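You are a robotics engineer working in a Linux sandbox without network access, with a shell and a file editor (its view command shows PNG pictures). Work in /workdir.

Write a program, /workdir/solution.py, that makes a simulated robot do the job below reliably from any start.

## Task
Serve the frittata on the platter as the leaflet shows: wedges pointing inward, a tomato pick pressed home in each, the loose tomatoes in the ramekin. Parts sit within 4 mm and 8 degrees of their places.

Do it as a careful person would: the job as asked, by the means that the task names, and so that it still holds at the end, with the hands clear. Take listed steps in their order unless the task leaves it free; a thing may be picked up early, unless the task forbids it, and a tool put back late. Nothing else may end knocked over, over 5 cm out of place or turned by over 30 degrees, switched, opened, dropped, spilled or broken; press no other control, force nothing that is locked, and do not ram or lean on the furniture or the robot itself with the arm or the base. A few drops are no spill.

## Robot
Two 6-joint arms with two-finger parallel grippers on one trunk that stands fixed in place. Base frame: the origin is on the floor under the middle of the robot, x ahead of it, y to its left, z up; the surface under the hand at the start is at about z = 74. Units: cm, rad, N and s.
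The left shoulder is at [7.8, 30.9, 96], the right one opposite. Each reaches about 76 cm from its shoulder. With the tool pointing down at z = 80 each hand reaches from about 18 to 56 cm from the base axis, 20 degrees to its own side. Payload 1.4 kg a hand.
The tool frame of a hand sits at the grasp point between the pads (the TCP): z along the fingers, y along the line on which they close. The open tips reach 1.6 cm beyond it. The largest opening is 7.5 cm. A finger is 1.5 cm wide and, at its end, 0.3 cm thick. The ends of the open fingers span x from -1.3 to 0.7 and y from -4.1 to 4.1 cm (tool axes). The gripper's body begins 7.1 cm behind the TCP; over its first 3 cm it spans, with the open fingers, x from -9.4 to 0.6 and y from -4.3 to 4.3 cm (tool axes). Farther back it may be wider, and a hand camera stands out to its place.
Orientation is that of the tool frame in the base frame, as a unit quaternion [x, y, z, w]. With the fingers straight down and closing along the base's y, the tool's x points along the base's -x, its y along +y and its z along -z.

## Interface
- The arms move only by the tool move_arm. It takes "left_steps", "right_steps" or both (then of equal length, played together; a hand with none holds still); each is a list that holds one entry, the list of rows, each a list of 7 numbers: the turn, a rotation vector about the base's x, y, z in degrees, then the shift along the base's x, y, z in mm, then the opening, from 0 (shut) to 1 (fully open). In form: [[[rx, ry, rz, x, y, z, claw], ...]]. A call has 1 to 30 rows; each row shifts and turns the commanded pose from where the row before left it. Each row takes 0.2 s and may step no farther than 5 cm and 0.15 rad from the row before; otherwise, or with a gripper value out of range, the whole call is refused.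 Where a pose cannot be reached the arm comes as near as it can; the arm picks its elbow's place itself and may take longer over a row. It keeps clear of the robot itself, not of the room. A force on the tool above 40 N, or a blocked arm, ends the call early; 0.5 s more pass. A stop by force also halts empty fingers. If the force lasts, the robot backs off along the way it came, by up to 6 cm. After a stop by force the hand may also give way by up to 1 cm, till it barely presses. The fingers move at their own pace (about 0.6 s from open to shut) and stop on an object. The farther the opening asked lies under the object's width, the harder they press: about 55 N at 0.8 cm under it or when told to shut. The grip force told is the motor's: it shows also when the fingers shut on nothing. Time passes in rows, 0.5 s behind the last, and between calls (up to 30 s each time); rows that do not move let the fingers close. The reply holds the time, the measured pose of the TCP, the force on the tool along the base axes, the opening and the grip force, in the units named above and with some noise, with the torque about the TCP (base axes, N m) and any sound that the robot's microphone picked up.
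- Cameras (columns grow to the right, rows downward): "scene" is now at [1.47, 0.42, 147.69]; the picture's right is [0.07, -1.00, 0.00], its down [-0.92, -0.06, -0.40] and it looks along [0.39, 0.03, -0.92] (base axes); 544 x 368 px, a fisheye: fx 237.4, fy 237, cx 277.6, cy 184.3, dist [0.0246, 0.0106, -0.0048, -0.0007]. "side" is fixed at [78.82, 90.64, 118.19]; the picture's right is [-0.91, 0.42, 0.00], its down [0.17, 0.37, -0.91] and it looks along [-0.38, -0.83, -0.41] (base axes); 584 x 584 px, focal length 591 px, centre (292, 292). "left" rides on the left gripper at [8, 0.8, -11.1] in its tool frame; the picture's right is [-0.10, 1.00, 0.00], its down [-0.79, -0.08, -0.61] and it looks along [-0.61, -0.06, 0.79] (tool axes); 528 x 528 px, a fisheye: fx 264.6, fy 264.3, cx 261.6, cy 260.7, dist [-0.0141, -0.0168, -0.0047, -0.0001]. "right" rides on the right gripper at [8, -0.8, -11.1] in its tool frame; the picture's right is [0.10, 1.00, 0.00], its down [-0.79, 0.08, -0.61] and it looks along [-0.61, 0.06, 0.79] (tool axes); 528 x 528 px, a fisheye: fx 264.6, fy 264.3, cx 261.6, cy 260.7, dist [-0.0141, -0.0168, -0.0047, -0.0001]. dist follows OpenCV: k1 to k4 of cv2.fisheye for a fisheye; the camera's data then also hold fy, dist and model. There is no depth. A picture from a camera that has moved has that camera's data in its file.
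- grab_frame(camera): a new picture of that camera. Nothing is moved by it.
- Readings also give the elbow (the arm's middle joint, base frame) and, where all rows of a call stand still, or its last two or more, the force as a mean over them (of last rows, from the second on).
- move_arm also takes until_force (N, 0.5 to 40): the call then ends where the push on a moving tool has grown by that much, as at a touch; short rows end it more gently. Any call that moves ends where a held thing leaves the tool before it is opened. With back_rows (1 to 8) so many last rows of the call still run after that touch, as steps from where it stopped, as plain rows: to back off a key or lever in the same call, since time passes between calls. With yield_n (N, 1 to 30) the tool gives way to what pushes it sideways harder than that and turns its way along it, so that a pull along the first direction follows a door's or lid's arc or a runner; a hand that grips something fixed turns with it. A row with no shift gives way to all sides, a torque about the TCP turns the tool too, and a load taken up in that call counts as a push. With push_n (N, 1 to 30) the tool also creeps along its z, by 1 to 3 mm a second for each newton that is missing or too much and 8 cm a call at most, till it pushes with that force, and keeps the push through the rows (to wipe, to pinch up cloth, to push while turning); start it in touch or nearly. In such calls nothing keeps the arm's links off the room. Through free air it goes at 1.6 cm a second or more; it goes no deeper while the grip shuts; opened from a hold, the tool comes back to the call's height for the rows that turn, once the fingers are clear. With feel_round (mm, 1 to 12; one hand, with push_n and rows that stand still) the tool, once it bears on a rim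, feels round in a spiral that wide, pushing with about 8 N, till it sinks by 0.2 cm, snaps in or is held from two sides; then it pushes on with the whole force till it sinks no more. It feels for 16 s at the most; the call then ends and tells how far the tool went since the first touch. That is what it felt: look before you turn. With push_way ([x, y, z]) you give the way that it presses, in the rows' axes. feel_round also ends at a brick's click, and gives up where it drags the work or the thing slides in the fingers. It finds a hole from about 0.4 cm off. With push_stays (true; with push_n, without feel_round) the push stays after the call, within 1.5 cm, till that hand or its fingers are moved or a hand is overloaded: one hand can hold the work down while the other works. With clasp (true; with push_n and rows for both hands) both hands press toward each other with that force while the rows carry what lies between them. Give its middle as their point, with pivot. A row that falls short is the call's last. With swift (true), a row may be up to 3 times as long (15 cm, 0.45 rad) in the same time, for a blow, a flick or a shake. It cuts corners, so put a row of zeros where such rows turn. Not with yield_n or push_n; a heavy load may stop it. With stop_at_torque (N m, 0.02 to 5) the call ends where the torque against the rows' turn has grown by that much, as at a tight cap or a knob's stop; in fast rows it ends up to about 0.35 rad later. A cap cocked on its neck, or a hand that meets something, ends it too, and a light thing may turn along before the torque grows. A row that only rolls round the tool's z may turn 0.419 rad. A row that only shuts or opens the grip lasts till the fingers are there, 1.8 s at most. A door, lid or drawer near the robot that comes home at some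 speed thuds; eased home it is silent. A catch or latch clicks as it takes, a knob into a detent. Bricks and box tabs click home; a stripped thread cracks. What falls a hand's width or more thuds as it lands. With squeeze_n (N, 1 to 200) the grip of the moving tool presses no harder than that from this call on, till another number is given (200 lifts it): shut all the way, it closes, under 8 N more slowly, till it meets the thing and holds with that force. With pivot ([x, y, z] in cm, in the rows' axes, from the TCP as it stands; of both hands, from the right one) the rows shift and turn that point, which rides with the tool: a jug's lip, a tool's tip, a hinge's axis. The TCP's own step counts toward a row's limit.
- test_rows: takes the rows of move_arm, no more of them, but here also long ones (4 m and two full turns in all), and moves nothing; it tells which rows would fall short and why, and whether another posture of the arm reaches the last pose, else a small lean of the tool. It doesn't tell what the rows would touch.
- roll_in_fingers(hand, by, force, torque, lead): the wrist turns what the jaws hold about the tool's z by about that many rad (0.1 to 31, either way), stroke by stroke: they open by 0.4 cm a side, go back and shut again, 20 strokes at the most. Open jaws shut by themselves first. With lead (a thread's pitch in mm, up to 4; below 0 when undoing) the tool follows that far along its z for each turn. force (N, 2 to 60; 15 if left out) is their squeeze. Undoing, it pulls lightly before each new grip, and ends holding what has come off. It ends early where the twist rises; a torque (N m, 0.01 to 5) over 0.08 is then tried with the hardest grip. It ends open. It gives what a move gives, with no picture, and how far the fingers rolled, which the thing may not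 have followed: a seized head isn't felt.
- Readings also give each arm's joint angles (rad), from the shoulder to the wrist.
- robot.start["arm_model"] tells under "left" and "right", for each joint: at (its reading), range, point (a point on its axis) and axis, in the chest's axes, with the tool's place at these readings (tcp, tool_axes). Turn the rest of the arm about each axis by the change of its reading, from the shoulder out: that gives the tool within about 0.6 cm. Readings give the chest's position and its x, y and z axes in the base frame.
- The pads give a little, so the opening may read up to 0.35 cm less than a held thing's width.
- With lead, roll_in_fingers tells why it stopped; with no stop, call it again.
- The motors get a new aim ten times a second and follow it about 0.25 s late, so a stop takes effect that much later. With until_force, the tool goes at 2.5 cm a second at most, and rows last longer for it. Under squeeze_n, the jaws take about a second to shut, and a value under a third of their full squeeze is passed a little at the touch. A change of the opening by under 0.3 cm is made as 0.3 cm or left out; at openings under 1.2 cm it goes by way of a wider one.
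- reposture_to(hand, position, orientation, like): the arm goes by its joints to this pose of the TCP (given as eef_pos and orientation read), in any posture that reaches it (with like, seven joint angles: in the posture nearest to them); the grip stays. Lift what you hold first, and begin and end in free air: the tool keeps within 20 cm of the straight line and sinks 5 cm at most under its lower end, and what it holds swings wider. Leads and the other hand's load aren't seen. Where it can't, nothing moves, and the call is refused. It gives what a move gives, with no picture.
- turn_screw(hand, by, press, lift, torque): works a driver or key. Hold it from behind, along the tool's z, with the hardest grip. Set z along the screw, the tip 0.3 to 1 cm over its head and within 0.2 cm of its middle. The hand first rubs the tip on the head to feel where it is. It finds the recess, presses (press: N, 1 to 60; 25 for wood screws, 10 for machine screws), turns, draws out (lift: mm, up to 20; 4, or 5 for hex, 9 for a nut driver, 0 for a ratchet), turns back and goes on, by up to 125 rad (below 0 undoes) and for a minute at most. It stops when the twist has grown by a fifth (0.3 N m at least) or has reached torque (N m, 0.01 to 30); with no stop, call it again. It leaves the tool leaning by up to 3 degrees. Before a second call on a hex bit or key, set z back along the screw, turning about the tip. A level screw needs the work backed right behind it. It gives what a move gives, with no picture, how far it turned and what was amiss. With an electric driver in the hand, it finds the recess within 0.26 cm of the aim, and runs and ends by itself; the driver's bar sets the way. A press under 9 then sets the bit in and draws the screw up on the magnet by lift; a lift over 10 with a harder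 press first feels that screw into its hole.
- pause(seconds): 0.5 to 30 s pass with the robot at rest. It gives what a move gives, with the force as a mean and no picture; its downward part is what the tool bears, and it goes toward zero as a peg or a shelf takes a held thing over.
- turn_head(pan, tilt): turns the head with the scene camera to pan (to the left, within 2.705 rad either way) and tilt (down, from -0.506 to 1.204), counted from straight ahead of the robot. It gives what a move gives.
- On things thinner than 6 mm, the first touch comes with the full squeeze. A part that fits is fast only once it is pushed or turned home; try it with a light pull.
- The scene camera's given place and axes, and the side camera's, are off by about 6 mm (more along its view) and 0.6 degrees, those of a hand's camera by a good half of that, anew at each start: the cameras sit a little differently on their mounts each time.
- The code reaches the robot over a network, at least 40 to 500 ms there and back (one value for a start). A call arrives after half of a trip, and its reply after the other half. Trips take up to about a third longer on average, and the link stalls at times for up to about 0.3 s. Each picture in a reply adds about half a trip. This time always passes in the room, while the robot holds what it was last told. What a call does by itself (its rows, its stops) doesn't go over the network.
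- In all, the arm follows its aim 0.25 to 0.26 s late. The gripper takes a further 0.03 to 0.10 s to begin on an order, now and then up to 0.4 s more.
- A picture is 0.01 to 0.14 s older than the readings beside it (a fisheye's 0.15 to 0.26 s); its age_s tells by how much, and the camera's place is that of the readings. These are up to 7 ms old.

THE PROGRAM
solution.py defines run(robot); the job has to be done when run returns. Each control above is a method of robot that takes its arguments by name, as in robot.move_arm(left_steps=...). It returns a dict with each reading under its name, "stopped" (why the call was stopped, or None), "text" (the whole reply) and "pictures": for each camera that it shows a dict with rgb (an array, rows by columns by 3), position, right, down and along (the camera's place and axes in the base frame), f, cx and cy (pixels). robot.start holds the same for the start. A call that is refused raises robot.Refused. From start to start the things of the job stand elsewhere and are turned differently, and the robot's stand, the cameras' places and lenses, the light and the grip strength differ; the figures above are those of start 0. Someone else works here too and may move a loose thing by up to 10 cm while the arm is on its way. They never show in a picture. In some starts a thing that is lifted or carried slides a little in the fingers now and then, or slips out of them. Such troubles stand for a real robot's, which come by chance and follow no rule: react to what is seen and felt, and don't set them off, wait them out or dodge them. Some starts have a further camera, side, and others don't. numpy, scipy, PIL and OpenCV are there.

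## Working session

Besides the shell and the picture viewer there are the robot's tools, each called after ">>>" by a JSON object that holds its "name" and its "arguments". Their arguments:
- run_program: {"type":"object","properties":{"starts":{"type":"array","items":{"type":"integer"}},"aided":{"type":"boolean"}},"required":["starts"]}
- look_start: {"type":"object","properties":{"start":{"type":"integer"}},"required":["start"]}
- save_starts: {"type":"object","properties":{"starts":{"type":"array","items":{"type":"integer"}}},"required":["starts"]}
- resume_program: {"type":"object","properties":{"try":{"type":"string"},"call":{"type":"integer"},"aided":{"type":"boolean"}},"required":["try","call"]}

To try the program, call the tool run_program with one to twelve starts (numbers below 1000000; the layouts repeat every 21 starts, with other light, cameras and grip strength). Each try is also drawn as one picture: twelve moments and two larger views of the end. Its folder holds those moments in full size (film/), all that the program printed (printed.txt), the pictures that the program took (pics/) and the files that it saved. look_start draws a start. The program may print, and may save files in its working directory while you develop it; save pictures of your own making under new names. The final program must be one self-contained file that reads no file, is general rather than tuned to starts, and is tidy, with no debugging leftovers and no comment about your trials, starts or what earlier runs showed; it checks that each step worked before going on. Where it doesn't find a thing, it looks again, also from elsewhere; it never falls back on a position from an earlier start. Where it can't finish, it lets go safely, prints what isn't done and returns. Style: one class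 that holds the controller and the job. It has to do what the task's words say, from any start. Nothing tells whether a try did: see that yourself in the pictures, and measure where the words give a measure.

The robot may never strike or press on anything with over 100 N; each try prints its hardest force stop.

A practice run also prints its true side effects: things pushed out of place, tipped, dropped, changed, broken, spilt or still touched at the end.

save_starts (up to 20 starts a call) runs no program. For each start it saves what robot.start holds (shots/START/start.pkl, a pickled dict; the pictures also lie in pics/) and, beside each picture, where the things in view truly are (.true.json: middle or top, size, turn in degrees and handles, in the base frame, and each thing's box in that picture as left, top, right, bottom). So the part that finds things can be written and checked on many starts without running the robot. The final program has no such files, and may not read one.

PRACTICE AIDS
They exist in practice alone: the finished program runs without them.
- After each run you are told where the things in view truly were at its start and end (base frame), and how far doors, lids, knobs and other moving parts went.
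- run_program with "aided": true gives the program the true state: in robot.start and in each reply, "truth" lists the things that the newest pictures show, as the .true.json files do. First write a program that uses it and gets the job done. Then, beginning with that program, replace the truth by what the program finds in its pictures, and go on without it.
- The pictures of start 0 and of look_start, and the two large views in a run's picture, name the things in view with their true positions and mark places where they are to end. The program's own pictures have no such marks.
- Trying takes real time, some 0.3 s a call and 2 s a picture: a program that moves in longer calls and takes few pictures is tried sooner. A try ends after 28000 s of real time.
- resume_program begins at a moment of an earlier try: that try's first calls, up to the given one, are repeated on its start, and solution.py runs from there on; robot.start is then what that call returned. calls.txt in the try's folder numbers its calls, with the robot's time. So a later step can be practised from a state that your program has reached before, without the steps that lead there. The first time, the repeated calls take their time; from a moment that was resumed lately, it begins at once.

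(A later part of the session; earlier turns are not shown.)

```bash
cd /workdir; cat src/b_views.py
```

```text
# ---------------------------------------------------------------- pictures

# A pixel is described by how yellow, how red and how bright it is; a tint is a direction in that space.
TINTS = {"red": (0, 1, 0), "egg": (1, -1.5, 0), "green": (0.4, -1, 0), "blue": (-1, 0, 0), "white": (-1, 0, 0),
         "brown": (0, 4, -0.1)}
# By how much a tint must exceed the table's to count at all, and to count in full.
RAMPS = {"red": (0.3, 0.6), "egg": (0.08, 0.25), "green": (0.04, 0.14), "blue": (0.4, 0.65), "white": (0.06, 0.18),
         "brown": (0.05, 0.3)}
LENS_CIRCLE = 272
JOINT_SLACK = 0.002


def camera_pose(picture):
    axes = np.array([picture[key] for key in ("right", "down", "along")]).T
    return pose(Rotation.from_matrix(axes).as_matrix(), picture["position"])


def make_view(picture, arm, other):
    """A picture of a hand's camera, with its colours, its place and how far the robot lets it see."""
    red, green, blue = cv2.split(np.log(cv2.GaussianBlur(picture["rgb"].astype(np.float32), (0, 0), 0.7) + 4))
    view = Record(arm=arm, rgb=picture["rgb"], colour=cv2.merge([(red + green) / 2 - blue, red - green, (red + green + blue) / 3]),
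                  focal=np.array([picture["f"], picture["fy"]]), centre=np.array([picture["cx"], picture["cy"]]),
                  dist=picture["dist"], reading=read_angles(arm, camera_pose(picture) @ inverse(arm.seat)),
                  way=arm.way, slack=np.zeros(6))
    view.loads = joint_loads(arm, view.reading)
    view.tool, view.eye = mounted(view, arm.flaws)
    height, width = view.rgb.shape[:2]
    pixels = np.stack(np.meshgrid(np.arange(1, width, 2.0), np.arange(1, height, 2.0)), -1)
    rays = rays_of(view, pixels.reshape(-1, 2))
    depth = np.where(norm(pixels - view.centre).ravel() < LENS_CIRCLE, np.inf, 0)
    for part, frame in hand_parts(view.tool, arm.gap):
        depth = np.minimum(depth, entry(part, frame, pos(view.eye), rays, 0.2))
    for spheres in (arm_spheres(other, true_angles(other)), link_spheres(arm, view.reading)):
        for centre, radius in zip(*spheres):
            depth = np.minimum(depth, ball_entry(centre - pos(view.eye), radius + 0.5, rays))
    view.depth = np.pad(depth.reshape(pixels.shape[:2])[2:-2, 2:-2], 2).astype(np.float32)
    return view


def mounted(view, flaws):
    """The poses of the tool and of the camera, had the arm these flaws."""
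    tool = tool_pose(view.arm, view.reading + joint_flaws(flaws, view.loads, view.way) + view.slack)
    tool = shifted(tool, flaws[24:] - view.arm.flaws[24:])
    return tool, tool @ view.arm.seat @ pose(turn(flaws[18:21]), flaws[21:24])


def lens(view, angle):
    return 1 + np.polyval([*view.dist[::-1], 0], angle ** 2)


def project(view, points):
    local = (points - pos(view.eye)) @ rot(view.eye)
    aside = norm(local[..., :2]) + 1e-9
    angle = np.arctan2(aside, local[..., 2])
    return local[..., :2] * (angle * lens(view, np.minimum(angle, 1.2)) / aside)[..., None] * view.focal + view.centre


def rays_of(view, pixels):
    flat = (pixels - view.centre) / view.focal
    angle = bent = norm(flat)
    for _ in range(4):
        angle = bent / lens(view, np.minimum(angle, 1.2))
    return np.c_[unit(flat) * np.sin(angle)[:, None], np.cos(angle)] @ rot(view.eye).T


def sample(image, pixels, mode=cv2.INTER_LINEAR):
    """The image's values at any array of pixels."""
    count = pixels.size // 2
    rows = np.resize((pixels - 0.5).astype(np.float32), (count // 512 + 1, 512, 2))
    values = cv2.remap(image, rows, None, mode, borderMode=cv2.BORDER_REPLICATE)
    return values.reshape(-1, *image.shape[2:])[:count].reshape(pixels.shape[:-1] + image.shape[2:]).astype(np.float32)


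def ball_entry(centre, radius, rays):
    along = rays @ centre
    inside = radius ** 2 - centre @ centre + along ** 2
    return np.where((inside > 0) & (along > 0), along - np.sqrt(np.abs(inside)), np.inf)


def entry(part, frame, eye, rays, pad=0.0):
    """How far rays from the eye go until they enter the part."""
    eye, rays = apply(inverse(frame), eye), rays @ rot(frame)
    if part.radius:
        return ball_entry(part.middle - eye, part.radius + pad, rays)
    out = np.full(len(rays), np.inf)
    aside = part.middle - eye
    near = norm(np.cross(rays, aside)) < part.size + pad + 0.5
    slope = rays[near] @ part.planes[:, :3].T + 1e-9
    cut = -(part.planes[:, :3] @ eye + part.planes[:, 3] - pad) / slope
    first, last = np.where(slope < 0, cut, 0).max(1, initial=0), np.where(slope > 0, cut, np.inf).min(1, initial=np.inf)
    out[near] = np.where(first < last, first, np.inf)
    return out


def in_sight(view, points, blockers=()):
    """The pixels of points, and which of the points neither the robot nor a blocking part hides."""
    pixels, away = project(view, points), points - pos(view.eye)
    seen = sample(view.depth, pixels / 2, cv2.INTER_NEAREST) > norm(away)
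    for part, frame in blockers:
        if seen.any():
            seen[seen] = entry(part, frame, pos(view.eye), unit(away[seen]), 0.03) > norm(away[seen])
    return pixels, seen


def outline(part, eye):
    """Points on the part's silhouette as seen from the eye, with their tangents."""
    count = int(np.clip(14 * part.size + 20, 36, 130))
    ahead = unit(part.middle - eye)
    right = unit(np.cross(ahead, [0.3, 0.5, 0.8]))
    down = np.cross(ahead, right)
    if part.radius:
        sine, circle = min(part.radius / norm(part.middle - eye), 1), ring(1, 0, count)[:, :2]
        return (part.middle + part.radius * (np.sqrt(1 - sine ** 2) * circle @ [right, down] - sine * ahead),
                circle @ [down, -right])
    away = part.points - eye
    flat = away @ np.c_[right, down] / np.maximum(away @ ahead, 0.01)[:, None]
    corners = part.points[cv2.convexHull(flat.astype(np.float32), returnPoints=False)[:, 0]]
    sides = np.roll(corners, -1, 0) - corners
    ends = np.r_[0, np.cumsum(norm(unit(corners + sides - eye) - unit(corners - eye)))]
    spots = (np.arange(count) + 0.5) / count * ends[-1]
    k = np.searchsorted(ends, spots) - 1
    return corners[k] + sides[k] * ((spots - ends[k]) / np.diff(ends)[k])[:, None], unit(sides[k])


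def peaks(responses, steps):
    """Where each row has its maximum, between samples, and how high that is."""
    i, rows = np.clip(responses.argmax(1), 1, len(steps) - 2), np.arange(len(responses))
    before, top, after = responses[rows, i - 1], responses[rows, i], responses[rows, i + 1]
    return steps[i] + np.clip((before - after) / np.minimum(2 * (before - 2 * top + after), -1e-9), -1, 1) * (steps[1] - steps[0]), top


def shade(view, tint, pixels):
    """How strongly pixels show a tint, with no heed to shades that lie far beyond its range."""
    low, high = RAMPS[tint]
    return np.clip((sample(view.colour, pixels) - view.arm.table) @ TINTS[tint], 2 * low - high, 2 * high - low)


def find_edges(view, tint, pixels, normals, width):
    """Along each normal: the offset at which the tint ends, and how sharply it does."""
    steps = np.arange(-2.5 * width - 2, 2.5 * width + 2.01, 0.5)
    lines = pixels[:, None] + steps[:, None] * normals[:, None]
    lines = lines + np.array([-1, 0, 1])[:, None, None, None] * (normals[:, None, ::-1] * [1, -1])
    shades, rgb = shade(view, tint, lines).mean(0), sample(view.rgb, lines).mean(0)
    drop = np.pad(shades[:, :-6] - shades[:, 6:], ((0, 0), (3, 3)))
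    rough, strength = peaks(drop * np.exp(-0.5 * (steps / (1.5 * width)) ** 2), steps)
    change = np.pad(norm(rgb[:, :-4] - rgb[:, 4:]), ((0, 0), (2, 2)))
    return peaks(change * np.exp(-0.5 * ((steps - rough[:, None]) / 1.5) ** 2), steps)[0], strength


def best_shift(view, pieces, reach):
    """The shift in the picture, within reach, that lays the pieces of an outline best on the edges of their tints."""
    shifts = np.stack(grid(*[np.arange(-reach, reach + 1, 2.0)] * 2), -1)
    drop = np.hstack([shade(view, tint, pixels + shifts[:, None] - 3 * normals) - shade(view, tint, pixels + shifts[:, None] + 3 * normals)
                      for _, pixels, normals, tint in pieces])
    return shifts[np.argmax(np.clip(drop, -0.3, 0.3).mean(1) - 0.03 * (norm(shifts) / reach) ** 2)]


def trace(view, thing, width, others=(), reach=0):
    """The visible outline of a thing: its own points, where the picture shows them, the normals, the contrast."""
    eye, own = apply(inverse(thing.pose), pos(view.eye)), [part for part in SHAPES[thing.kind] if part.tint]
    pieces = []
    for part in own:
        points, tangents = outline(part, eye)
        spot = unit(apply(thing.pose, part.middle) - pos(view.eye))
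        blockers = [(other, thing.pose) for other in own if other is not part]
        for other, frame in others:
            away = apply(frame, other.middle) - pos(view.eye)
            if norm(np.cross(away, spot)) < other.size + part.size * norm(away) / norm(part.middle - eye) + 0.5:
                blockers.append((other, frame))
        pixels, seen = in_sight(view, apply(thing.pose, points), blockers)
        normals = unit(project(view, apply(thing.pose, points + 0.02 * tangents)) - pixels)[:, ::-1] * [1, -1]
        normals *= np.sign((normals * (pixels - project(view, apply(thing.pose, part.middle)))).sum(1))[:, None]
        if seen.any():
            pieces.append((points[seen], pixels[seen], normals[seen], part.tint))
    if sum(len(piece[0]) for piece in pieces) < 10:
        return None
    points, pixels, normals = (np.concatenate([piece[i] for piece in pieces]) for i in range(3))
    shift = best_shift(view, pieces, reach) if reach else 0
    offsets, strength = np.hstack([find_edges(view, tint, at + shift, out, width) for _, at, out, tint in pieces])
    return Record(view=view, thing=thing, points=points, pixels=pixels + shift + offsets[:, None] * normals,
                  normals=normals, strength=strength)


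def misses(sighting):
    """By how many pixels the outline misses the edges, and how that changes as its points move."""
    points = apply(sighting.thing.pose, sighting.points)
    errors = ((project(sighting.view, points + np.vstack([[0, 0, 0], 1e-3 * np.eye(3)])[:, None]) - sighting.pixels) * sighting.normals).sum(-1)
    return errors[0], points, (errors[1:] - errors[0]).T * 1e3


def on_edge(sighting):
    errors, _, slopes = misses(sighting)
    return (np.abs(errors) < 0.9 + 0.04 * norm(slopes)) & (sighting.strength > 0.08)


def adjust(views, things, widths, others=(), reach=0, arms=()):
    """Fits the poses of things to their outlines in the views; given arms, it fits their flaws as well.

    Each thing is held to thing.anchor with thing.hold, a weight matrix on its twist. It gets thing.due,
    the number of its outline's points in sight, thing.shown, those that lie on an edge, and their share, thing.match.
    """
    spans = [slice(6 * i, 6 * i + 6) for i in range(len(things))]
    first = 6 * len(things)
    flaw_spans = {arm.name: np.arange(27) + first + 27 * i for i, arm in enumerate(arms)}
    slack_spans = [np.arange(6) + first + 27 * len(arms) + 6 * i for i in range(len(views) if arms else 0)]
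    size = first + 27 * len(arms) + 6 * len(slack_spans)
    for width in widths:
        sightings = [(i, j, trace(view, thing, width, parts_of([t for t in [*things, *others] if t is not thing]), reach))
                     for i, view in enumerate(views) for j, thing in enumerate(things)]
        sightings = [entry for entry in sightings if entry[2]]
        for loose in (8, 3, 1.5, 1, 1) if reach else (2, 1, 1):
            normal, pull = 1e-6 * np.eye(size), np.zeros(size)
            for thing, span in zip(things, spans):
                normal[span, span] += thing.hold
                pull[span] -= thing.hold @ twist_to(thing.anchor, thing.pose)
            for arm in arms:
                span = flaw_spans[arm.name]
                normal[np.ix_(span, span)] += arm.flaw_hold
                pull[span] -= arm.flaw_hold @ (arm.flaws - arm.flaw_mean)
            levers = []
            for view, span in zip(views, slack_spans):
                normal[span, span] += JOINT_SLACK ** -2
                pull[span] -= view.slack / JOINT_SLACK ** 2
                lever = np.array([twist_to(view.eye, mounted(view, view.arm.flaws + step)[1]) for step in 1e-5 * np.eye(27)]).T * 1e5
                levers.append(np.hstack([lever, lever[:, :6]]))
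            for i, j, sighting in sightings:
                errors, points, slopes = misses(sighting)
                terms, index = np.hstack([np.cross(points - pos(things[j].pose), slopes), slopes]), np.r_[spans[j]]
                if arms:
                    terms = np.hstack([terms, -np.hstack([np.cross(points - pos(views[i].eye), slopes), slopes]) @ levers[i]])
                    index = np.r_[index, flaw_spans[views[i].arm.name], slack_spans[i]]
                weights = np.clip(sighting.strength / 0.15, 0, 1) / (1 + (errors / (0.6 * width * loose)) ** 2) / width ** 2
                normal[np.ix_(index, index)] += terms.T @ (terms * weights[:, None])
                pull[index] -= terms.T @ (weights * errors)
            step = np.linalg.solve(normal, pull)
            for thing, span in zip(things, spans):
                thing.pose = nudged(thing.pose, step[span])
            for arm in arms:
                arm.flaws = arm.flaws + step[flaw_spans[arm.name]]
            for view, span in zip(views, slack_spans):
                view.slack = view.slack + step[span]
                view.tool, view.eye = mounted(view, view.arm.flaws)
        reach = 0
    for thing in things:
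        hits = [on_edge(sighting) for _, _, sighting in sightings if sighting.thing is thing]
        thing.shown, thing.due = sum(hit.sum() for hit in hits), sum(len(hit) for hit in hits)
        thing.match = thing.shown / max(thing.due, 1)
    return sightings
```

```bash
cd /workdir; cat src/b_wfind.py src/c_room.py
```

```text
# ---------------------------------------------------------------- finding things

CELL = 0.4
MAP = np.stack(np.meshgrid(np.arange(20, 90, CELL), np.arange(-64, 74, CELL), [TABLE], indexing="ij"), -1)[:, :, 0]
COUNTS = {"platter": 1, "board": 1, "holder": 1, "tray": 1, "ramekin": 1, "tomato": 4, "wedge": 6, "pick": 6}
FIXTURES = ("platter", "board", "holder", "tray")
# The heights above the table at which the origin of a thing lies when it rests flat.
RESTS = {"ramekin": (0, FLOOR), "tomato": (1.19,), "pick": (1.19,), "wedge": (1.3, 1.3 + FLOOR, 2.5)}
LEAST_MATCH = {"wedge": 0.72, "tomato": 0.7, "ramekin": 0.65}
ON_ITS_SIDE = about(0, np.pi / 2) @ about(2, deg(15.6))
YAWS = about(2, deg(np.arange(0, 360, 10)))
# How a kind is searched for: the levels at which the views are merged, the heights of its origin, its rotations.
SEARCHES = {
    "platter": ((1.0,), (0,), YAWS[:1]), "ramekin": ((1.0, 2.6), (0,), YAWS[:1]), "board": ((1.1,), (0,), YAWS[:18]),
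    "holder": ((2.3,), (0,), YAWS[:18]), "tray": ((0.5,), (0,), YAWS[:18]),
    "tomato": ((1.2, 2.0, 2.8, 3.6), (1.2, 2.0, 2.8), YAWS[:1]),
    "wedge": ((0.7, 1.9, 3.1, 4.3), (1.3, 2.5), np.concatenate([YAWS, YAWS @ ON_ITS_SIDE])),
}


def tie(thing, tilt, yaw, aside, height, anchor=None):
    """Says how well the pose of a thing is known."""
    thing.anchor = thing.pose if anchor is None else anchor
    thing.hold = np.diag(np.array([tilt, tilt, yaw, aside, aside, height]) ** -2.0)
    return thing


def make_thing(kind, frame):
    thing = Record(kind=kind, pose=frame, match=0.0, shown=0, due=0, home=False)
    return tie(thing, *{"wedge": (0.2, 0.3, 2, 0.8), "pick": (0.3, 0.3, 2, 0.8), "tomato": (0.01, 0.01, 2, 0.8),
                        "ramekin": (0.03, 0.01, 2, 0.4)}.get(kind, (0.002, 0.2, 3, 0.02)))


def let_rest(thing):
    """Ties a thing to the surface under it if it seems to lie flat on it."""
    rests = TABLE + np.array(RESTS.get(thing.kind, [0]))
    rest = rests[np.argmin(np.abs(rests - thing.pose[2, 3]))]
    round_thing = thing.kind in ("tomato", "pick")
    if abs(rest - thing.pose[2, 3]) < 0.22 and (round_thing or thing.pose[2, 2] > np.cos(deg(4))):
        level = rot(thing.pose) if round_thing else about(2, heading(thing.pose[:3, 0]))
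        return tie(thing, 0.3 if round_thing else 0.003, 0.3, 2, 0.03, pose(level, [*thing.pose[:2, 3], rest]))
    return tie(thing, 0.3, 0.3, 2, 0.8)


def table_colour(views):
    """The colour of the table in one camera; most of the near half of the map is bare."""
    colours = []
    for view in views:
        pixels, seen = in_sight(view, MAP[5:105:3, 50:290:3])
        colours.append(sample(view.colour, pixels[seen]))
    return np.median(np.concatenate(colours), 0)


def shares(views, points, tint, blockers=()):
    """The share of the views that show a tint at each point; near and steep views count most."""
    total, weights = 0, 1e-4
    for view in views:
        pixels, seen = in_sight(view, points, blockers)
        away, colour = points - pos(view.eye), sample(view.colour, pixels) - view.arm.table
        weight = seen * (np.abs(away[..., 2]) + 2) / norm(away) ** 2
        total, weights = total + weight * np.interp(colour @ TINTS[tint], RAMPS[tint], (0, 1)), weights + weight
    return total / weights


def likely_poses(layers, kind, rotations, heights):
    """Poses at which a shape fills a volume of shares, with little around it: clusters of rivals, best first."""
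    part = SHAPES[kind][0]
    steps = CELL * np.arange(-int(part.size / CELL) - 4, int(part.size / CELL) + 5)
    patch = np.stack(np.meshgrid(steps, steps, [0], indexing="ij"), -1)[:, :, 0]
    frames, scores = [], []
    for rotation, height in itertools.product(rotations, heights):
        local = np.array([patch + (level - height) * UP for level in layers]) @ rotation
        depth = (local @ part.planes[:, :3].T + part.planes[:, 3]).max(-1)
        inside, around = (depth < 0) & (depth > -3), (depth > 0.2) & (depth < 1.3)
        around &= (np.array(list(layers)) > height + (part.points @ rotation[2]).min())[:, None, None]
        if inside.any():
            kernels = inside / inside.sum() - 0.8 * around / around.sum()
            scores.append(sum(cv2.filter2D(share, -1, kernel, borderType=cv2.BORDER_CONSTANT) for share, kernel in zip(layers.values(), kernels)))
            frames.append(pose(rotation, height * UP))
    scores, frames = np.array(scores), np.array(frames)
    best = scores.max(0)
    tops = np.argwhere((best == ndimage.maximum_filter(best, 7)) & (best > 0.1))
    clusters = []
    for i, j in sorted(tops, key=lambda top: -best[tuple(top)]):
        window = np.s_[max(i - 5, 0):i + 6, max(j - 5, 0):j + 6]
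        local = scores[:, window[0], window[1]].reshape(len(frames), -1)
        rivals = []
        for k in np.argsort(-local.max(1)):
            frame = shifted(frames[k], MAP[window].reshape(-1, 3)[local[k].argmax()])
            if local[k].max() < 0.75 * best[i, j] or len(rivals) == 4:
                break
            if all(norm(twist_to(frame, rival) * [2, 2, 2, 0.6, 0.6, 1]) > 1 for rival in rivals):
                rivals.append(frame)
        clusters.append(rivals)
    return clusters


def pick_through(views, centre, blockers=()):
    """The pose of a pick with its tomato here that best explains the green around it, and how green that is."""
    yaw, rise = grid(deg(np.arange(0, 360, 10)), deg([-90, -65, -40, -15, 10, 35, 60, 90]))
    frames = pose(about(2, yaw) @ about(1, np.pi / 2 - rise), centre)
    slices = apply(frames, np.vstack([ring(1.1, -1.55, 12), ring(0.5, -1.8, 4)]))
    green = shares(views, slices, "green", [*blockers, (SHAPES["tomato"][0], frames[0])]).mean(-1)
    return frames[green.argmax()], green.max()


def fitted(views, kind, frames, others):
    """The thing that fits the views best, from these first guesses at its pose."""
    rivals = []
    for frame in frames:
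        rivals.append(make_thing(kind, frame))
        if kind in FIXTURES:
            adjust(views, rivals[-1:], (6, 4), others, reach=24)
        adjust(views, rivals[-1:], (4, 2, 1.2), others, reach=6)
        if rivals[-1].match > 0.8:
            break
    return max(rivals, key=lambda thing: thing.match * thing.shown ** 0.25)


def candidates(views, kind):
    """Clusters of poses at which the views suggest a thing of this kind."""
    levels, heights, rotations = SEARCHES[kind]
    layers = {level: shares(views, MAP + level * UP, SHAPES[kind][0].tint).astype(np.float32) for level in levels}
    return likely_poses(layers, kind, rotations, heights)


def find_things(views, known):
    """The things in the views that are not among the known ones."""
    things = list(known)
    for kinds in (("ramekin",), ("wedge",), ("board",), ("holder",), ("tray",), ("tomato", "pick")):
        clusters = candidates(views, kinds[0]) if any(missing(things, kind) for kind in kinds) else []
        for rivals in clusters[:40]:
            if any(missing(things, kind) for kind in kinds) and not taken(things, kinds[0], rivals[0]):
                thing = fitted(views, kinds[0], rivals, things)
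                if "pick" in kinds:
                    frame, green = pick_through(views, pos(thing.pose), parts_of(things))
                    thing = fitted(views, "pick", [frame], things) if green > 0.35 else thing
                if missing(things, thing.kind) and plausible(views, thing, things):
                    things.append(let_rest(thing))
    return things[len(known):]


def missing(things, kind):
    return COUNTS[kind] - sum(thing.kind == kind for thing in things)


def taken(things, kind, frame):
    """Whether a thing of this kind would lie in one of the things."""
    middle = apply(frame, [SHAPES[kind][0].middle])
    return any(distance_to(thing, middle)[0] < (0.9 if kind in ("tomato", "pick") else 0.2) or
               (thing.kind == kind and norm(pos(thing.pose) - pos(frame)) < 0.6 * SHAPES[kind][0].size) for thing in things)


def plausible(views, thing, others):
    """Whether a fitted thing lies on the edges, is filled with its tint and has a place of its own."""
    part = SHAPES[thing.kind][0]
    inner = apply(thing.pose, part.middle + 0.75 * (part.points - part.middle))
    filled = shares(views, inner, part.tint, parts_of(others)).mean() if thing.kind in ("wedge", "tomato") else 1
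    return (thing.match > LEAST_MATCH.get(thing.kind, 0.5) and thing.shown > 20 and filled > 0.55
            and -0.5 < apply(thing.pose, part.points)[:, 2].min() - TABLE < 4 and not taken(others, thing.kind, thing.pose))


def align_ribs(views, platter, others):
    """Turns the model of the platter onto its ribs, which show as light strips between dark lines."""
    turns = deg(np.arange(-31, 31.1, 0.5))
    rib, radius = grid(np.arange(6) * SECTOR, np.arange(6.0, 13.5))
    tops, aside = radius[:, None] * polar(turns[:, None] + rib) + 1.2 * UP, 0.4 * polar(turns[:, None] + rib + np.pi / 2)
    contrast = 0
    for view in views:
        pixels, seen = in_sight(view, apply(platter.pose, np.array([tops, tops + aside, tops - aside])), parts_of(others))
        middle, left, right = sample(view.colour, pixels)[..., 2]
        contrast += (np.clip(2 * np.minimum(middle - left, middle - right), -0.1, 0.4) * seen.all(0)).sum(1)
    (found,), (strength,) = peaks(contrast[None], turns)
    if strength > 2:
        platter.pose = platter.pose @ pose(about(2, found), np.zeros(3))


def hole_depth(views, wedge, others):
    """How much darker than its surroundings the spot of the hole is on the wedge's top; 0 if no view shows it."""
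    spots = HOLE + np.vstack([[0, 0, 0], ring(0.13, 0, 6)])[:, None] + np.vstack([[0, 0, 0], ring(0.55, 0, 8)])
    total, weights = 0, 0.02
    for view in views:
        pixels, seen = in_sight(view, apply(wedge.pose, spots), parts_of(others))
        light, away = sample(view.colour, pixels)[..., 2], pos(view.eye) - apply(wedge.pose, HOLE)
        weight = seen.all() * max(unit(away) @ wedge.pose[:3, 2] - 0.25, 0) * (20 / norm(away)) ** 2
        total, weights = total + weight * (np.percentile(light[:, 1:], 25, axis=1) - light[:, 0]).max(), weights + weight
    return total / weights


def among(thing, things):
    return any(thing is other for other in things)


def but(things, *left_out):
    return [thing for thing in things if not among(thing, left_out)]


def hold_still(thing, loose):
    """Ties a thing to its pose, so that a single view moves it across the line of sight but not along it."""
    if loose:
        return let_rest(thing)
    return tie(thing, 0.001, 0.01, 0.1, 0.01) if thing.kind in FIXTURES else tie(thing, 0.02, 0.02, 0.1, 0.1)


def make_out(views, things, arms):
    """Adds what the views show to the things; the better the things are known, the better the arms' flaws are."""
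    if missing(things, "platter"):
        for rivals in candidates(views, "platter")[:1]:
            things.append(make_thing("platter", rivals[0]))
    adjust(views, things[:1], (6, 4, 2.5, 1.5), things[1:], reach=30, arms=arms)
    for _ in range(4):
        new = find_things(views, things)
        things += new
        rough = [thing for thing in things if thing.kind in FIXTURES[1:]]
        for widths in (2, 1.2, 1), (1,):
            adjust(views, [let_rest(thing) for thing in but(things, *rough)], widths, rough, arms=arms)
        adjust(views, rough, (3, 2, 1.2), but(things, *rough), reach=6)
        if not new or not any(missing(things, kind) for kind in COUNTS):
            break


# ---------------------------------------------------------------- obstacles

TALL = 30.0
BODY_MIDDLE, BODY_HALF = np.array([0.0, 0.0, 80.0]), np.array([18.0, 46.5, 9.0])


def unknown_heights():
    """What is taken for granted before the survey: the room above the middle of the table is free."""
    return np.where((MAP[..., 0] > 72) | (MAP[..., 1] < -43.5), TALL, 8.0)


def strangeness(view, things):
    """For each pixel, from 0 to 1: how unlike wood its colour is, and the same with dark patches counted in."""
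    yellow, red, light = np.moveaxis(view.colour - view.arm.table, -1, 0)
    coloured = np.max([-yellow / 0.14, -red / 0.07, (yellow - np.maximum(red, 0)) / 0.2, red / 0.35], 0)
    dark = cv2.morphologyEx(light, cv2.MORPH_BLACKHAT, np.ones((35, 35))) / 0.4
    known = np.zeros(light.shape, np.uint8)
    for part, frame in parts_of(things):
        cv2.fillPoly(known, [np.int32(project(view, apply(frame, outline(part, apply(inverse(frame), pos(view.eye)))[0])))], 1)
    return np.clip(2 * np.dstack([coloured, np.maximum(coloured, dark)]) - 1.3, 0, 1) * (1 - cv2.dilate(known, np.ones((5, 5))))[..., None]


def map_heights(views, things):
    """The height of whatever else stands on the table: up to where many views see bare wood through it."""
    heights, left = np.zeros(MAP.shape[:2] + (2,)), np.ones(MAP.shape[:2], bool)
    for part, frame in parts_of(things):
        corners = (apply(frame, part.points) - MAP[0, 0])[:, 1::-1] / CELL
        left &= cv2.fillConvexPoly(np.zeros(left.shape), cv2.convexHull(np.int32(corners.round())), 1) == 0
    left = np.dstack([ndimage.binary_erosion(left, iterations=2, border_value=1)] * 2)
    blockers = parts_of(thing for thing in things if thing.kind in ("ramekin", "wedge"))
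    images = [strangeness(view, things) for view in views]
    for level in np.r_[0.8:8:0.8, 9:TALL:2]:
        cells = left[..., 1].copy()
        points, covered, total, weights = MAP[cells] + level * UP, 0, 0, 1e-4
        for view, image in zip(views, images):
            pixels, seen = in_sight(view, points, blockers)
            weight = (seen / norm(points - pos(view.eye)))[:, None]
            total, weights = total + weight * sample(image, pixels), weights + weight
            covered += in_sight(view, points)[1][:, None]
        left[cells] &= np.where(covered > 1, total > 0.6 * weights, unknown_heights()[cells][:, None] > level)
        left = ndimage.binary_opening(left, np.ones((2, 2, 1)))
        heights[left] = level + (0.8 if level < 8 else 2)
    # The robot's own body shows behind the map's near edge. What is merely dark and flat is a shadow.
    heights[:10] = heights[10]
    return np.where(heights[..., 1] > 3.5, heights[..., 1], heights[..., 0])


def distance_field(heights):
    """The distance to the nearest obstacle, up to 7 cm, in layers above the table."""
    flat = np.array([cv2.distanceTransform((heights <= z).astype(np.uint8), cv2.DIST_L2, 5) for z in np.arange(0, TALL, CELL)])
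    flat = np.clip((flat - 1) * CELL, -CELL, 7)
    field = flat.copy()
    for i in range(1, int(7 / CELL)):
        field[i:] = np.minimum(field[i:], np.hypot(flat[:-i], (i - 0.5) * CELL))
    return np.moveaxis(field, 0, -1)


def room_around(scene, points):
    """The distance from points to the mapped obstacles, the robot's body, the things and the table.

    The table's top is known best of all, so it counts as a little farther off than it is.
    """
    flat = points.reshape(-1, 3)
    room = ndimage.map_coordinates(scene.field, ((flat - MAP[0, 0]) / CELL).T, order=1, mode="nearest")
    room = np.minimum(room, np.maximum(2 * (flat[:, 2] - TABLE) + 0.1, -1))
    room = np.minimum(room, (np.abs(flat - BODY_MIDDLE) - BODY_HALF).max(1) - 1.5)
    low = np.flatnonzero(flat[:, 2] < TABLE + 11)
    for thing in scene.things:
        span = max(norm(part.middle) + part.size for part in SHAPES[thing.kind]) + 4
        near = low[norm(flat[low] - pos(thing.pose)) < span]
        room[near] = np.minimum(room[near], distance_to(thing, flat[near]))
    return room.reshape(points.shape[:-1])


def clearance(scene, arm, q, gap, load=None):
    """For each posture, the least room around the hand, the links and the points of a load, given in the tool's frame."""
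    tools, (links, radii) = tool_pose(arm, q), link_spheres(arm, q)
    points, radii = [hand_points(tools, gap), links], np.r_[HAND[:, 3], radii]
    if load is not None:
        points, radii = points + [apply(tools, load)], np.r_[radii, np.zeros(len(load))]
    return (room_around(scene, np.concatenate(points, -2)) - radii).min(-1)


def arms_apart(arm, q, other, other_q):
    (mine, my_radii), (theirs, their_radii) = arm_spheres(arm, q), arm_spheres(other, other_q)
    return (norm(mine[..., :, None, :] - theirs[..., None, :, :]) - my_radii[:, None] - their_radii).min((-1, -2))
```

```bash
cd /workdir; cat src/d_plan.py src/e_motion.py src/f_look.py
```

```text
# ---------------------------------------------------------------- planning

PAD = np.array([0.05, 0.0, 1.0])
TILTS = deg(np.r_[-45:30:7.5, 30:66:4])


def strain(arm, q):
    """What speaks against postures for coming near a joint's stop; infinite beyond it."""
    room = joint_room(arm, q)
    return np.where(room < 0, np.inf, 12 * np.maximum(0.25 - room, 0) ** 2)


def crowding(room):
    return np.where(room < 0.05, np.inf, 6 * np.maximum(0.8 - room, 0) ** 2)


def cheapest(costs, surcharge, patience=2500):
    """The index and the total of the best choice, where the surcharge is too slow to be reckoned for all."""
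    order = np.argsort(costs)[:min(np.isfinite(costs).sum(), patience)]
    best, least = None, np.inf
    for first in range(0, len(order), 100):
        chunk = order[first:first + 100]
        if costs[chunk[0]] >= least - 0.05:
            break
        totals = costs[chunk] + surcharge(chunk)
        if totals.min() < least:
            best, least = chunk[totals.argmin()], totals.min()
    return best, least


def on_its_side(thing):
    return thing.kind == "wedge" and abs(thing.pose[2, 2]) < 0.6


def grasps(thing):
    """Poses of the tool that take hold of a thing, the openings to come with, and what speaks against each."""
    flips, at = np.array([0, np.pi]), pos(thing.pose)
    if thing.kind == "ramekin":
        around, flip, skew, bank, tilt = grid(deg(np.arange(0, 360, 15)), flips, deg([-30, -15, 0, 15, 30]), deg([-30, -15, 0, 15, 30]), TILTS)
        seats = pose(about(2, around) @ about(0, deg(-15)), at + 3.8 * polar(around + np.pi / 2) + 2.2 * UP)
        gaps, costs = np.full(len(tilt), 2.6), (skew / 0.3) ** 2 + (bank / 0.25) ** 2
    elif thing.kind == "wedge" and not on_its_side(thing):
        along, rise, slack, flip, skew, bank, tilt = grid([0.4, 1.4, 2.6], [0, 0.4], [1.3, 2.2], flips, deg([-12, 0, 12]), deg([-24, -16, -8, 0, 8, 16, 24]), TILTS)
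        seats = thing.pose @ pose(np.eye(3), np.c_[along, 0 * along, rise - 0.1])
        gaps, costs = 3.3 + 0.56 * along + slack, (skew / 0.25) ** 2 + (bank / 0.22) ** 2 + 0.3 * (along - 1.4) ** 2 + rise
    elif thing.kind == "wedge":
        flip, skew, bank, tilt = grid(flips, deg([-12, 0, 12]), deg([-20, -10, 0, 10, 20]), TILTS)
        seats = pose(about(2, heading(thing.pose[:3, 2]) + np.pi / 2), apply(thing.pose, [1.6, 0, 0]))
        gaps, costs = np.full(len(tilt), 4.4), (skew / 0.25) ** 2 + (bank / 0.22) ** 2
    else:
        skews = deg(np.arange(-90, 90, 10) if thing.kind == "tomato" else np.arange(-40, 41, 10))
        rise, gaps, flip, skew, bank, tilt = grid([0, 0.2, 0.35], [3.1, 3.9], flips, skews, deg([-32, -24, -16, -8, 0, 8, 16, 24, 32]), TILTS)
        seats = pose(about(2, heading(thing.pose[:3, 2])), at + rise[:, None] * UP)
        costs = (bank / 0.4) ** 2 + (rise / 0.25) ** 2
    tools = seats @ placed(tool_rotation(flip + skew, bank, tilt), PAD, np.zeros(3))
    if thing.kind == "pick":
        costs = costs + (tools[:, :3, 1] @ thing.pose[:3, 2] / 0.25) ** 2
    return Record(tools=tools, gaps=gaps, costs=costs + 0.5 * (tilt - 0.25) ** 2)


def load_points(arm):
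    """The corners of what the hand holds, in the tool's frame."""
    if arm.load:
        return apply(arm.held, np.vstack([part.points[::1 + len(part.points) // 20] for part in SHAPES[arm.load.kind]]))
    return None


def detours(arm, start, goal):
    """Lists of postures that end at the goal: the direct way first, then higher ones and ones nearer to the robot."""
    def lifted(q, up, back):
        return joint_angles(arm, shifted(tool_pose(arm, q), up * UP - back * polar(q[0])))

    yield [goal]
    for up, back in ((3, 0), (6, 0), (6, 6), (12, 4), (16, 14)):
        yield [lifted((start + goal) / 2, up, back), goal]
        yield [lifted(start, up, back), lifted(goal, up, back), goal]
        yield [lifted(start, up, back), lifted((start + goal) / 2, up + 3, back + 8), lifted(goal, up, back), goal]


def viewpoint(scene, arm, point, earlier=()):
    """A posture from which the hand's camera looks down on a point, from another side than the earlier views did."""
    yaw, bank, tilt, aside, ahead = grid(heading(point - arm.base) + deg(np.arange(-100, 101, 20)), deg([-30, -15, 0, 15, 30]),
                                         deg(np.arange(-30, 46, 15)), [2.5, 7], [6, 10])
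    tools = placed(tool_rotation(yaw, bank, tilt), np.c_[aside, 0 * aside, ahead], point)
    q, sights = joint_angles(arm, tools), unit(pos(tools @ arm.seat) - point)
    costs = 4 * (1 - sights[:, 2]) + 0.3 * np.abs(q - arm.reading).max(1) + 0.05 * ahead + strain(arm, q)
    for view in earlier:
        costs += 3 * np.exp(-(norm(sights - unit(pos(view.eye) - point)) / 0.45) ** 2)
    best, _ = cheapest(costs, lambda k: crowding(clearance(scene, arm, q[k], arm.gap, load_points(arm)) - 1.2))
    if best is None:
        raise RuntimeError("no place to look from")
    return q[best]


# ---------------------------------------------------------------- the controller and the job

HOME = {"left": pose(DOWNWARD, [29, 36, 97]), "right": pose(DOWNWARD, [29, -29, 97])}
# Postures of the survey: the TCP's place, then yaw, bank and tilt in degrees.
SURVEY = {
    "right": [(33, -33, 100, 15, -10, 35), (40, -9, 90, 15, 40, 45), (44, 2, 89, -25, -5, 40), (33, -22, 88, -40, 0, 0),
              (57, -27, 89, 0, -10, 30), (59, -31, 89, 5, -5, 20), (55, -11, 88, 75, 10, 40), (33, 1, 89, 70, -10, 15),
              (48, -33, 91, 70, -10, -25), (48, -22, 87, 110, 0, -20), (33, -34, 88, 50, -10, -15)],
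    "left": [(37, 46, 92, 10, 5, 10), (42, 8, 88, 0, -15, 45), (42, 9, 89, 65, 0, -20), (38, 18, 87, 40, 0, -25),
             (57, 20, 90, -20, -35, 30), (54, 40, 98, 0, -5, 25), (49, 42, 93, -25, -20, 30), (30, 46, 92, 0, -30, 35),
             (41, 22, 89, -75, 40, 45), (54, 40, 90, -80, 15, -25), (48, -1, 95, -90, 20, 10)],
}
HOVER = 4.5


def survey_poses(arm):
    return [pose(tool_rotation(*deg(row[3:])), row[:3]) for row in SURVEY[arm.name]]


class FrittataServer:
    """Drives both arms and does the job. A step that goes wrong raises RuntimeError and is tried anew."""

    def __init__(self, robot):
        self.robot, self.reply = robot, robot.start
        self.left, self.right = self.arms = [read_arm(robot.start, hand) for hand in HANDS]
        for arm in self.arms:
            arm.command = read_angles(arm, self.read_pose(arm))
            arm.seat = inverse(self.read_pose(arm)) @ camera_pose(robot.start["pictures"][arm.name])
            arm.way, arm.claw, arm.load, arm.held = np.zeros(6), 1.0, None, None
            arm.lag, arm.lag_doubt = np.r_[LAG_MEAN.ravel(), np.zeros(6)], np.diag(np.r_[LAG_SPREAD, 2, 2, 2, 6, 6, 6] ** 2)
        self.take(robot.start)
        self.scene = Record(things=[], field=distance_field(unknown_heights()))

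    # ------------------------------------------------------------ readings and commands

    def read_pose(self, arm):
        return pose(Rotation.from_quat(self.reply[arm.name + "_orientation"]).as_matrix(), self.reply[arm.name + "_eef_pos"])

    def take(self, reply):
        self.reply = reply
        for arm in self.arms:
            arm.reading, arm.gap = read_angles(arm, self.read_pose(arm)), reply[arm.name + "_finger_gap"]

    def other(self, arm):
        return self.right if arm is self.left else self.left

    def send(self, arms, commands, still=1, **options):
        """Plays a list of commanded joint angles for each arm; tells whether all of it ran."""
        paths = [np.clip([arm.command, *path], np.maximum(arm.low, [-9, -9, 0.05, -9, -9, -9]) + 0.005,
                         arm.high - 0.005) for arm, path in zip(arms, commands)]
        coarse = [tool_pose(arm, path) for arm, path in zip(arms, paths)]
        times = []
        for i in range(len(paths[0]) - 1):
            twists = np.array([twist_to(poses[i], poses[i + 1]) for poses in coarse])
            count = int(max(norm(twists[:, :3]).max() / 0.125, norm(twists[:, 3:]).max() / 4)) + 1
            times += list(i + np.arange(1, count + 1) / count)
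        rows = {}
        for arm, path in zip(arms, paths):
            fine = np.stack([np.interp(times, np.arange(len(path)), joint) for joint in path.T], -1)
            poses = tool_pose(arm, np.vstack([arm.command, fine]))
            steps = [twist_to(a, b) for a, b in zip(poses, poses[1:])] + [np.zeros(6)] * still
            rows[arm.name + "_steps"] = [np.r_[np.degrees(s[:3]), 10 * s[3:], arm.claw].tolist() for s in steps]
            arm.command = path[-1] if times else arm.command
        for first in range(0, len(times) + still, 30):
            self.take(self.robot.move_arm(**{key: [value[first:first + 30]] for key, value in rows.items()}, **options))
            if self.reply["stopped"] or "out of reach" in self.reply["text"]:
                self.lose_track(arms)
                return False
        return True

    def lose_track(self, arms):
        """After a stop the robot counts its rows from where the hand is."""
        for arm in self.arms if self.reply["stopped"] else arms:
            arm.command = arm.reading
            arm.lag[24:] = 0
            arm.lag_doubt[24:], arm.lag_doubt[:, 24:] = 0, 0
            arm.lag_doubt[24:, 24:] = np.diag([2, 2, 2, 6, 6, 6]) ** 2 * (1 if self.reply["stopped"] else 25)

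    def follow(self, arms, paths, touching=False, **options):
        """Leads the arms through true joint angles, with commands that allow for their flaws and their friction."""
        commands, ways = [], []
        for arm, path in zip(arms, paths):
            at, way, steps = true_angles(arm), np.zeros(6), []
            idle = arm.command - arm.reading - lag_terms(arm, arm.reading, way) @ arm.lag / 1e3
            for goal in path:
                moving = np.abs(goal - at) > 0.001
                way, at = np.where(moving, np.sign(goal - at), way), np.where(moving, goal, at)
                reading = at
                for _ in range(2):
                    reading = reading + at - true_angles(arm, reading, np.where(way, way, arm.way))
                steps.append(reading + lag_terms(arm, reading, way) @ arm.lag / 1e3 + np.where(way, 0, idle))
            commands.append(steps)
            ways.append(way)
        arrived = self.send(arms, commands, **options)
        for arm, way in zip(arms, ways):
            arm.way = np.where(way, way, arm.way)
            if arrived and not touching and way.any():
                self.learn_lag(arm, way)
        if not arrived:
            raise RuntimeError(self.reply["stopped"] or "a pose was out of reach")

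    @staticmethod
    def learn_lag(arm, way):
        """A Kalman step on how far the joints that moved trail their command."""
        terms = lag_terms(arm, arm.reading, way)[way != 0]
        surprise = (arm.command - arm.reading)[way != 0] * 1e3 - terms @ arm.lag
        arm.lag_doubt[24:, 24:] += np.diag([0.02] * 3 + [0.3] * 3)
        spread = terms @ arm.lag_doubt @ terms.T + 6 * np.eye(len(terms))
        if surprise @ np.linalg.solve(spread, surprise) > 60:
            arm.lag_doubt[24:, 24:] += np.diag([20] * 3 + [50] * 3) ** 2
            spread = terms @ arm.lag_doubt @ terms.T + 6 * np.eye(len(terms))
        gain = arm.lag_doubt @ terms.T @ np.linalg.inv(spread)
        arm.lag += gain @ surprise
        arm.lag_doubt -= gain @ terms @ arm.lag_doubt

    def fingers(self, arms, gap, squeeze=20):
        for arm in arms:
            arm.claw = min(gap / FULL_GAP, 1.0)
        self.send(arms, [[] for _ in arms], still=1, squeeze_n=squeeze)
        self.send(arms, [[] for _ in arms], still=1)

    def relax(self, arms):
        """Takes the push out of arms that were sent farther than they got."""
        self.send(arms, [[arm.reading + lag_terms(arm, arm.reading, np.zeros(6)) @ arm.lag / 1e3] for arm in arms])

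    # ------------------------------------------------------------ moves

    def swing(self, arm, *stations):
        """Goes through postures by the joints."""
        arm.slack = np.zeros(6)
        path, pace = [true_angles(arm)], 0.06 if arm.load else 0.09
        for station in stations:
            start = path[-1]
            path += [start + t * (station - start) for t in eased(int(4 + np.abs(station - start).max() / pace))]
        self.follow([arm], [path[1:]])

    def line(self, arm, goal, pace=1.2, **options):
        """Leads the tool straight to a pose."""
        start = true_pose(arm)
        twist = twist_to(start, goal)
        count = int(2 + max(norm(twist[3:]) / pace, norm(twist[:3]) / 0.06))
        self.follow([arm], [joint_angles(arm, np.array([nudged(start, t * twist) for t in eased(count)]))], **options)

    def settle(self, arm, goal, tolerance=0.12, point=PAD, tries=4, **options):
        """Brings a point of the tool to where it is in this pose; returns what it still lacks."""
        for _ in range(tries):
            lack = apply(goal, point) - apply(true_pose(arm), point)
            if norm(lack) < tolerance:
                return lack
            self.line(arm, goal, **options)
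        return apply(goal, point) - apply(true_pose(arm), point)

    def rise(self, arm, height=HOVER):
        self.line(arm, shifted(true_pose(arm), height * UP), touching=True)

    def travel(self, arm, goal):
        """Goes to a posture by the first of several ways that keeps clear of everything."""
        start, other, load = true_angles(arm), self.other(arm), load_points(arm)
        ends = np.array([start, goal])
        needed = min(1.5, clearance(self.scene, arm, ends, arm.gap, load).min() - 0.15)
        for stations in detours(arm, start, goal):
            path = np.vstack([np.linspace(a, b, int(3 + np.abs(b - a).max() / 0.03)) for a, b in zip([start] + stations, stations)])
            if clearance(self.scene, arm, path, arm.gap, load).min() >= needed and joint_room(arm, path).min() > -0.15:
                if arms_apart(arm, path, other, true_angles(other)).min() < min(2, arms_apart(arm, start, other, true_angles(other)) - 0.5):
                    self.park(other)
                return self.swing(arm, *stations)
        raise RuntimeError("no free way for the %s arm" % arm.name)

    def park(self, arm):
        if norm(pos(true_pose(arm)) - pos(HOME[arm.name])) > 3:
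            self.travel(arm, joint_angles(arm, HOME[arm.name]))

    # ------------------------------------------------------------ looking

    def all(self, *kinds):
        return [thing for thing in self.scene.things if thing.kind in kinds]

    def look(self, arm):
        return make_view(self.robot.grab_frame(camera=arm.name)["pictures"][arm.name], arm, self.other(arm))

    def survey(self):
        """Looks over the whole table, finds the things, maps all else and calibrates the arms."""
        views, things = [], self.scene.things
        for arm in self.arms:
            self.swing(arm, joint_angles(arm, HOME[arm.name]))
        for shift in (0, 3, -3):
            for arm in self.arms:
                for tool in survey_poses(arm):
                    self.swing(arm, joint_angles(arm, shifted(tool, [-abs(shift), shift, abs(shift)])))
                    views.append(self.look(arm))
                self.swing(arm, joint_angles(arm, HOME[arm.name]))
                arm.table = table_colour([view for view in views if view.arm is arm])
            make_out(views, things, self.arms)
            if not any(missing(things, kind) for kind in COUNTS):
                break
        for arm in self.arms:
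            arm.flaw_mean, arm.flaw_hold = arm.flaws, 1e6 * arm.flaw_hold
        if not self.all("platter"):
            raise RuntimeError("the platter was not found")
        self.platter = self.all("platter")[0]
        align_ribs(views, self.platter, [thing for thing in things if thing is not self.platter])
        self.scene.field = distance_field(map_heights(views, things))
        return views

    def observe(self, arm, focus=(), loose=()):
        """Takes a picture where the hand is, and fits what it holds, the things around and the hand's own place to it.

        The things in focus have to be where they are thought to be; the loose ones may be a little off.
        """
        view, others = self.look(arm), []
        if arm.load:
            arm.load.pose = view.tool @ arm.held
            adjust([view], [tie(arm.load, 0.08, 0.08, 0.15, 0.15)], (6, 3, 1.5), reach=16)
            arm.held, others = inverse(view.tool) @ arm.load.pose, [arm.load]
        self.refit([view], focus, loose, others)
        arm.slack = view.slack
        return view

    def refit(self, views, focus=(), loose=(), others=()):
        things = self.scene.things
        for thing in loose:
            adjust(views, [let_rest(thing)], (8, 4, 2), [*others, *but(things, thing)], reach=30)
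        near = [thing for thing in things if among(thing, focus) or any(
            norm(pos(thing.pose) - pos(view.tool)) < 14 + 1.5 * SHAPES[thing.kind][0].size for view in views)]
        before = [hold_still(thing, among(thing, loose)).pose for thing in near]
        adjust(views, near, (4, 2, 1.2), [*others, *but(things, *near)], arms=[arm for arm in self.arms if any(view.arm is arm for view in views)])
        for thing, frame in zip(near, before):
            if thing.match < 0.45 or thing.shown < 20:
                thing.pose = frame
                if among(thing, focus) and thing.due > 20:
                    raise RuntimeError("the %s is not where it was" % thing.kind)
        if among(self.platter, near):
            align_ribs(views, self.platter, [*others, *but(things, self.platter)])

    def inspect(self, arm, thing, count=2):
        """Looks at a thing from several sides and fits its pose anew."""
        views = []
        for _ in range(count):
            self.travel(arm, viewpoint(self.scene, arm, pos(thing.pose), views))
            views.append(self.look(arm))
        self.refit(views, [thing], [thing])
        return views
```

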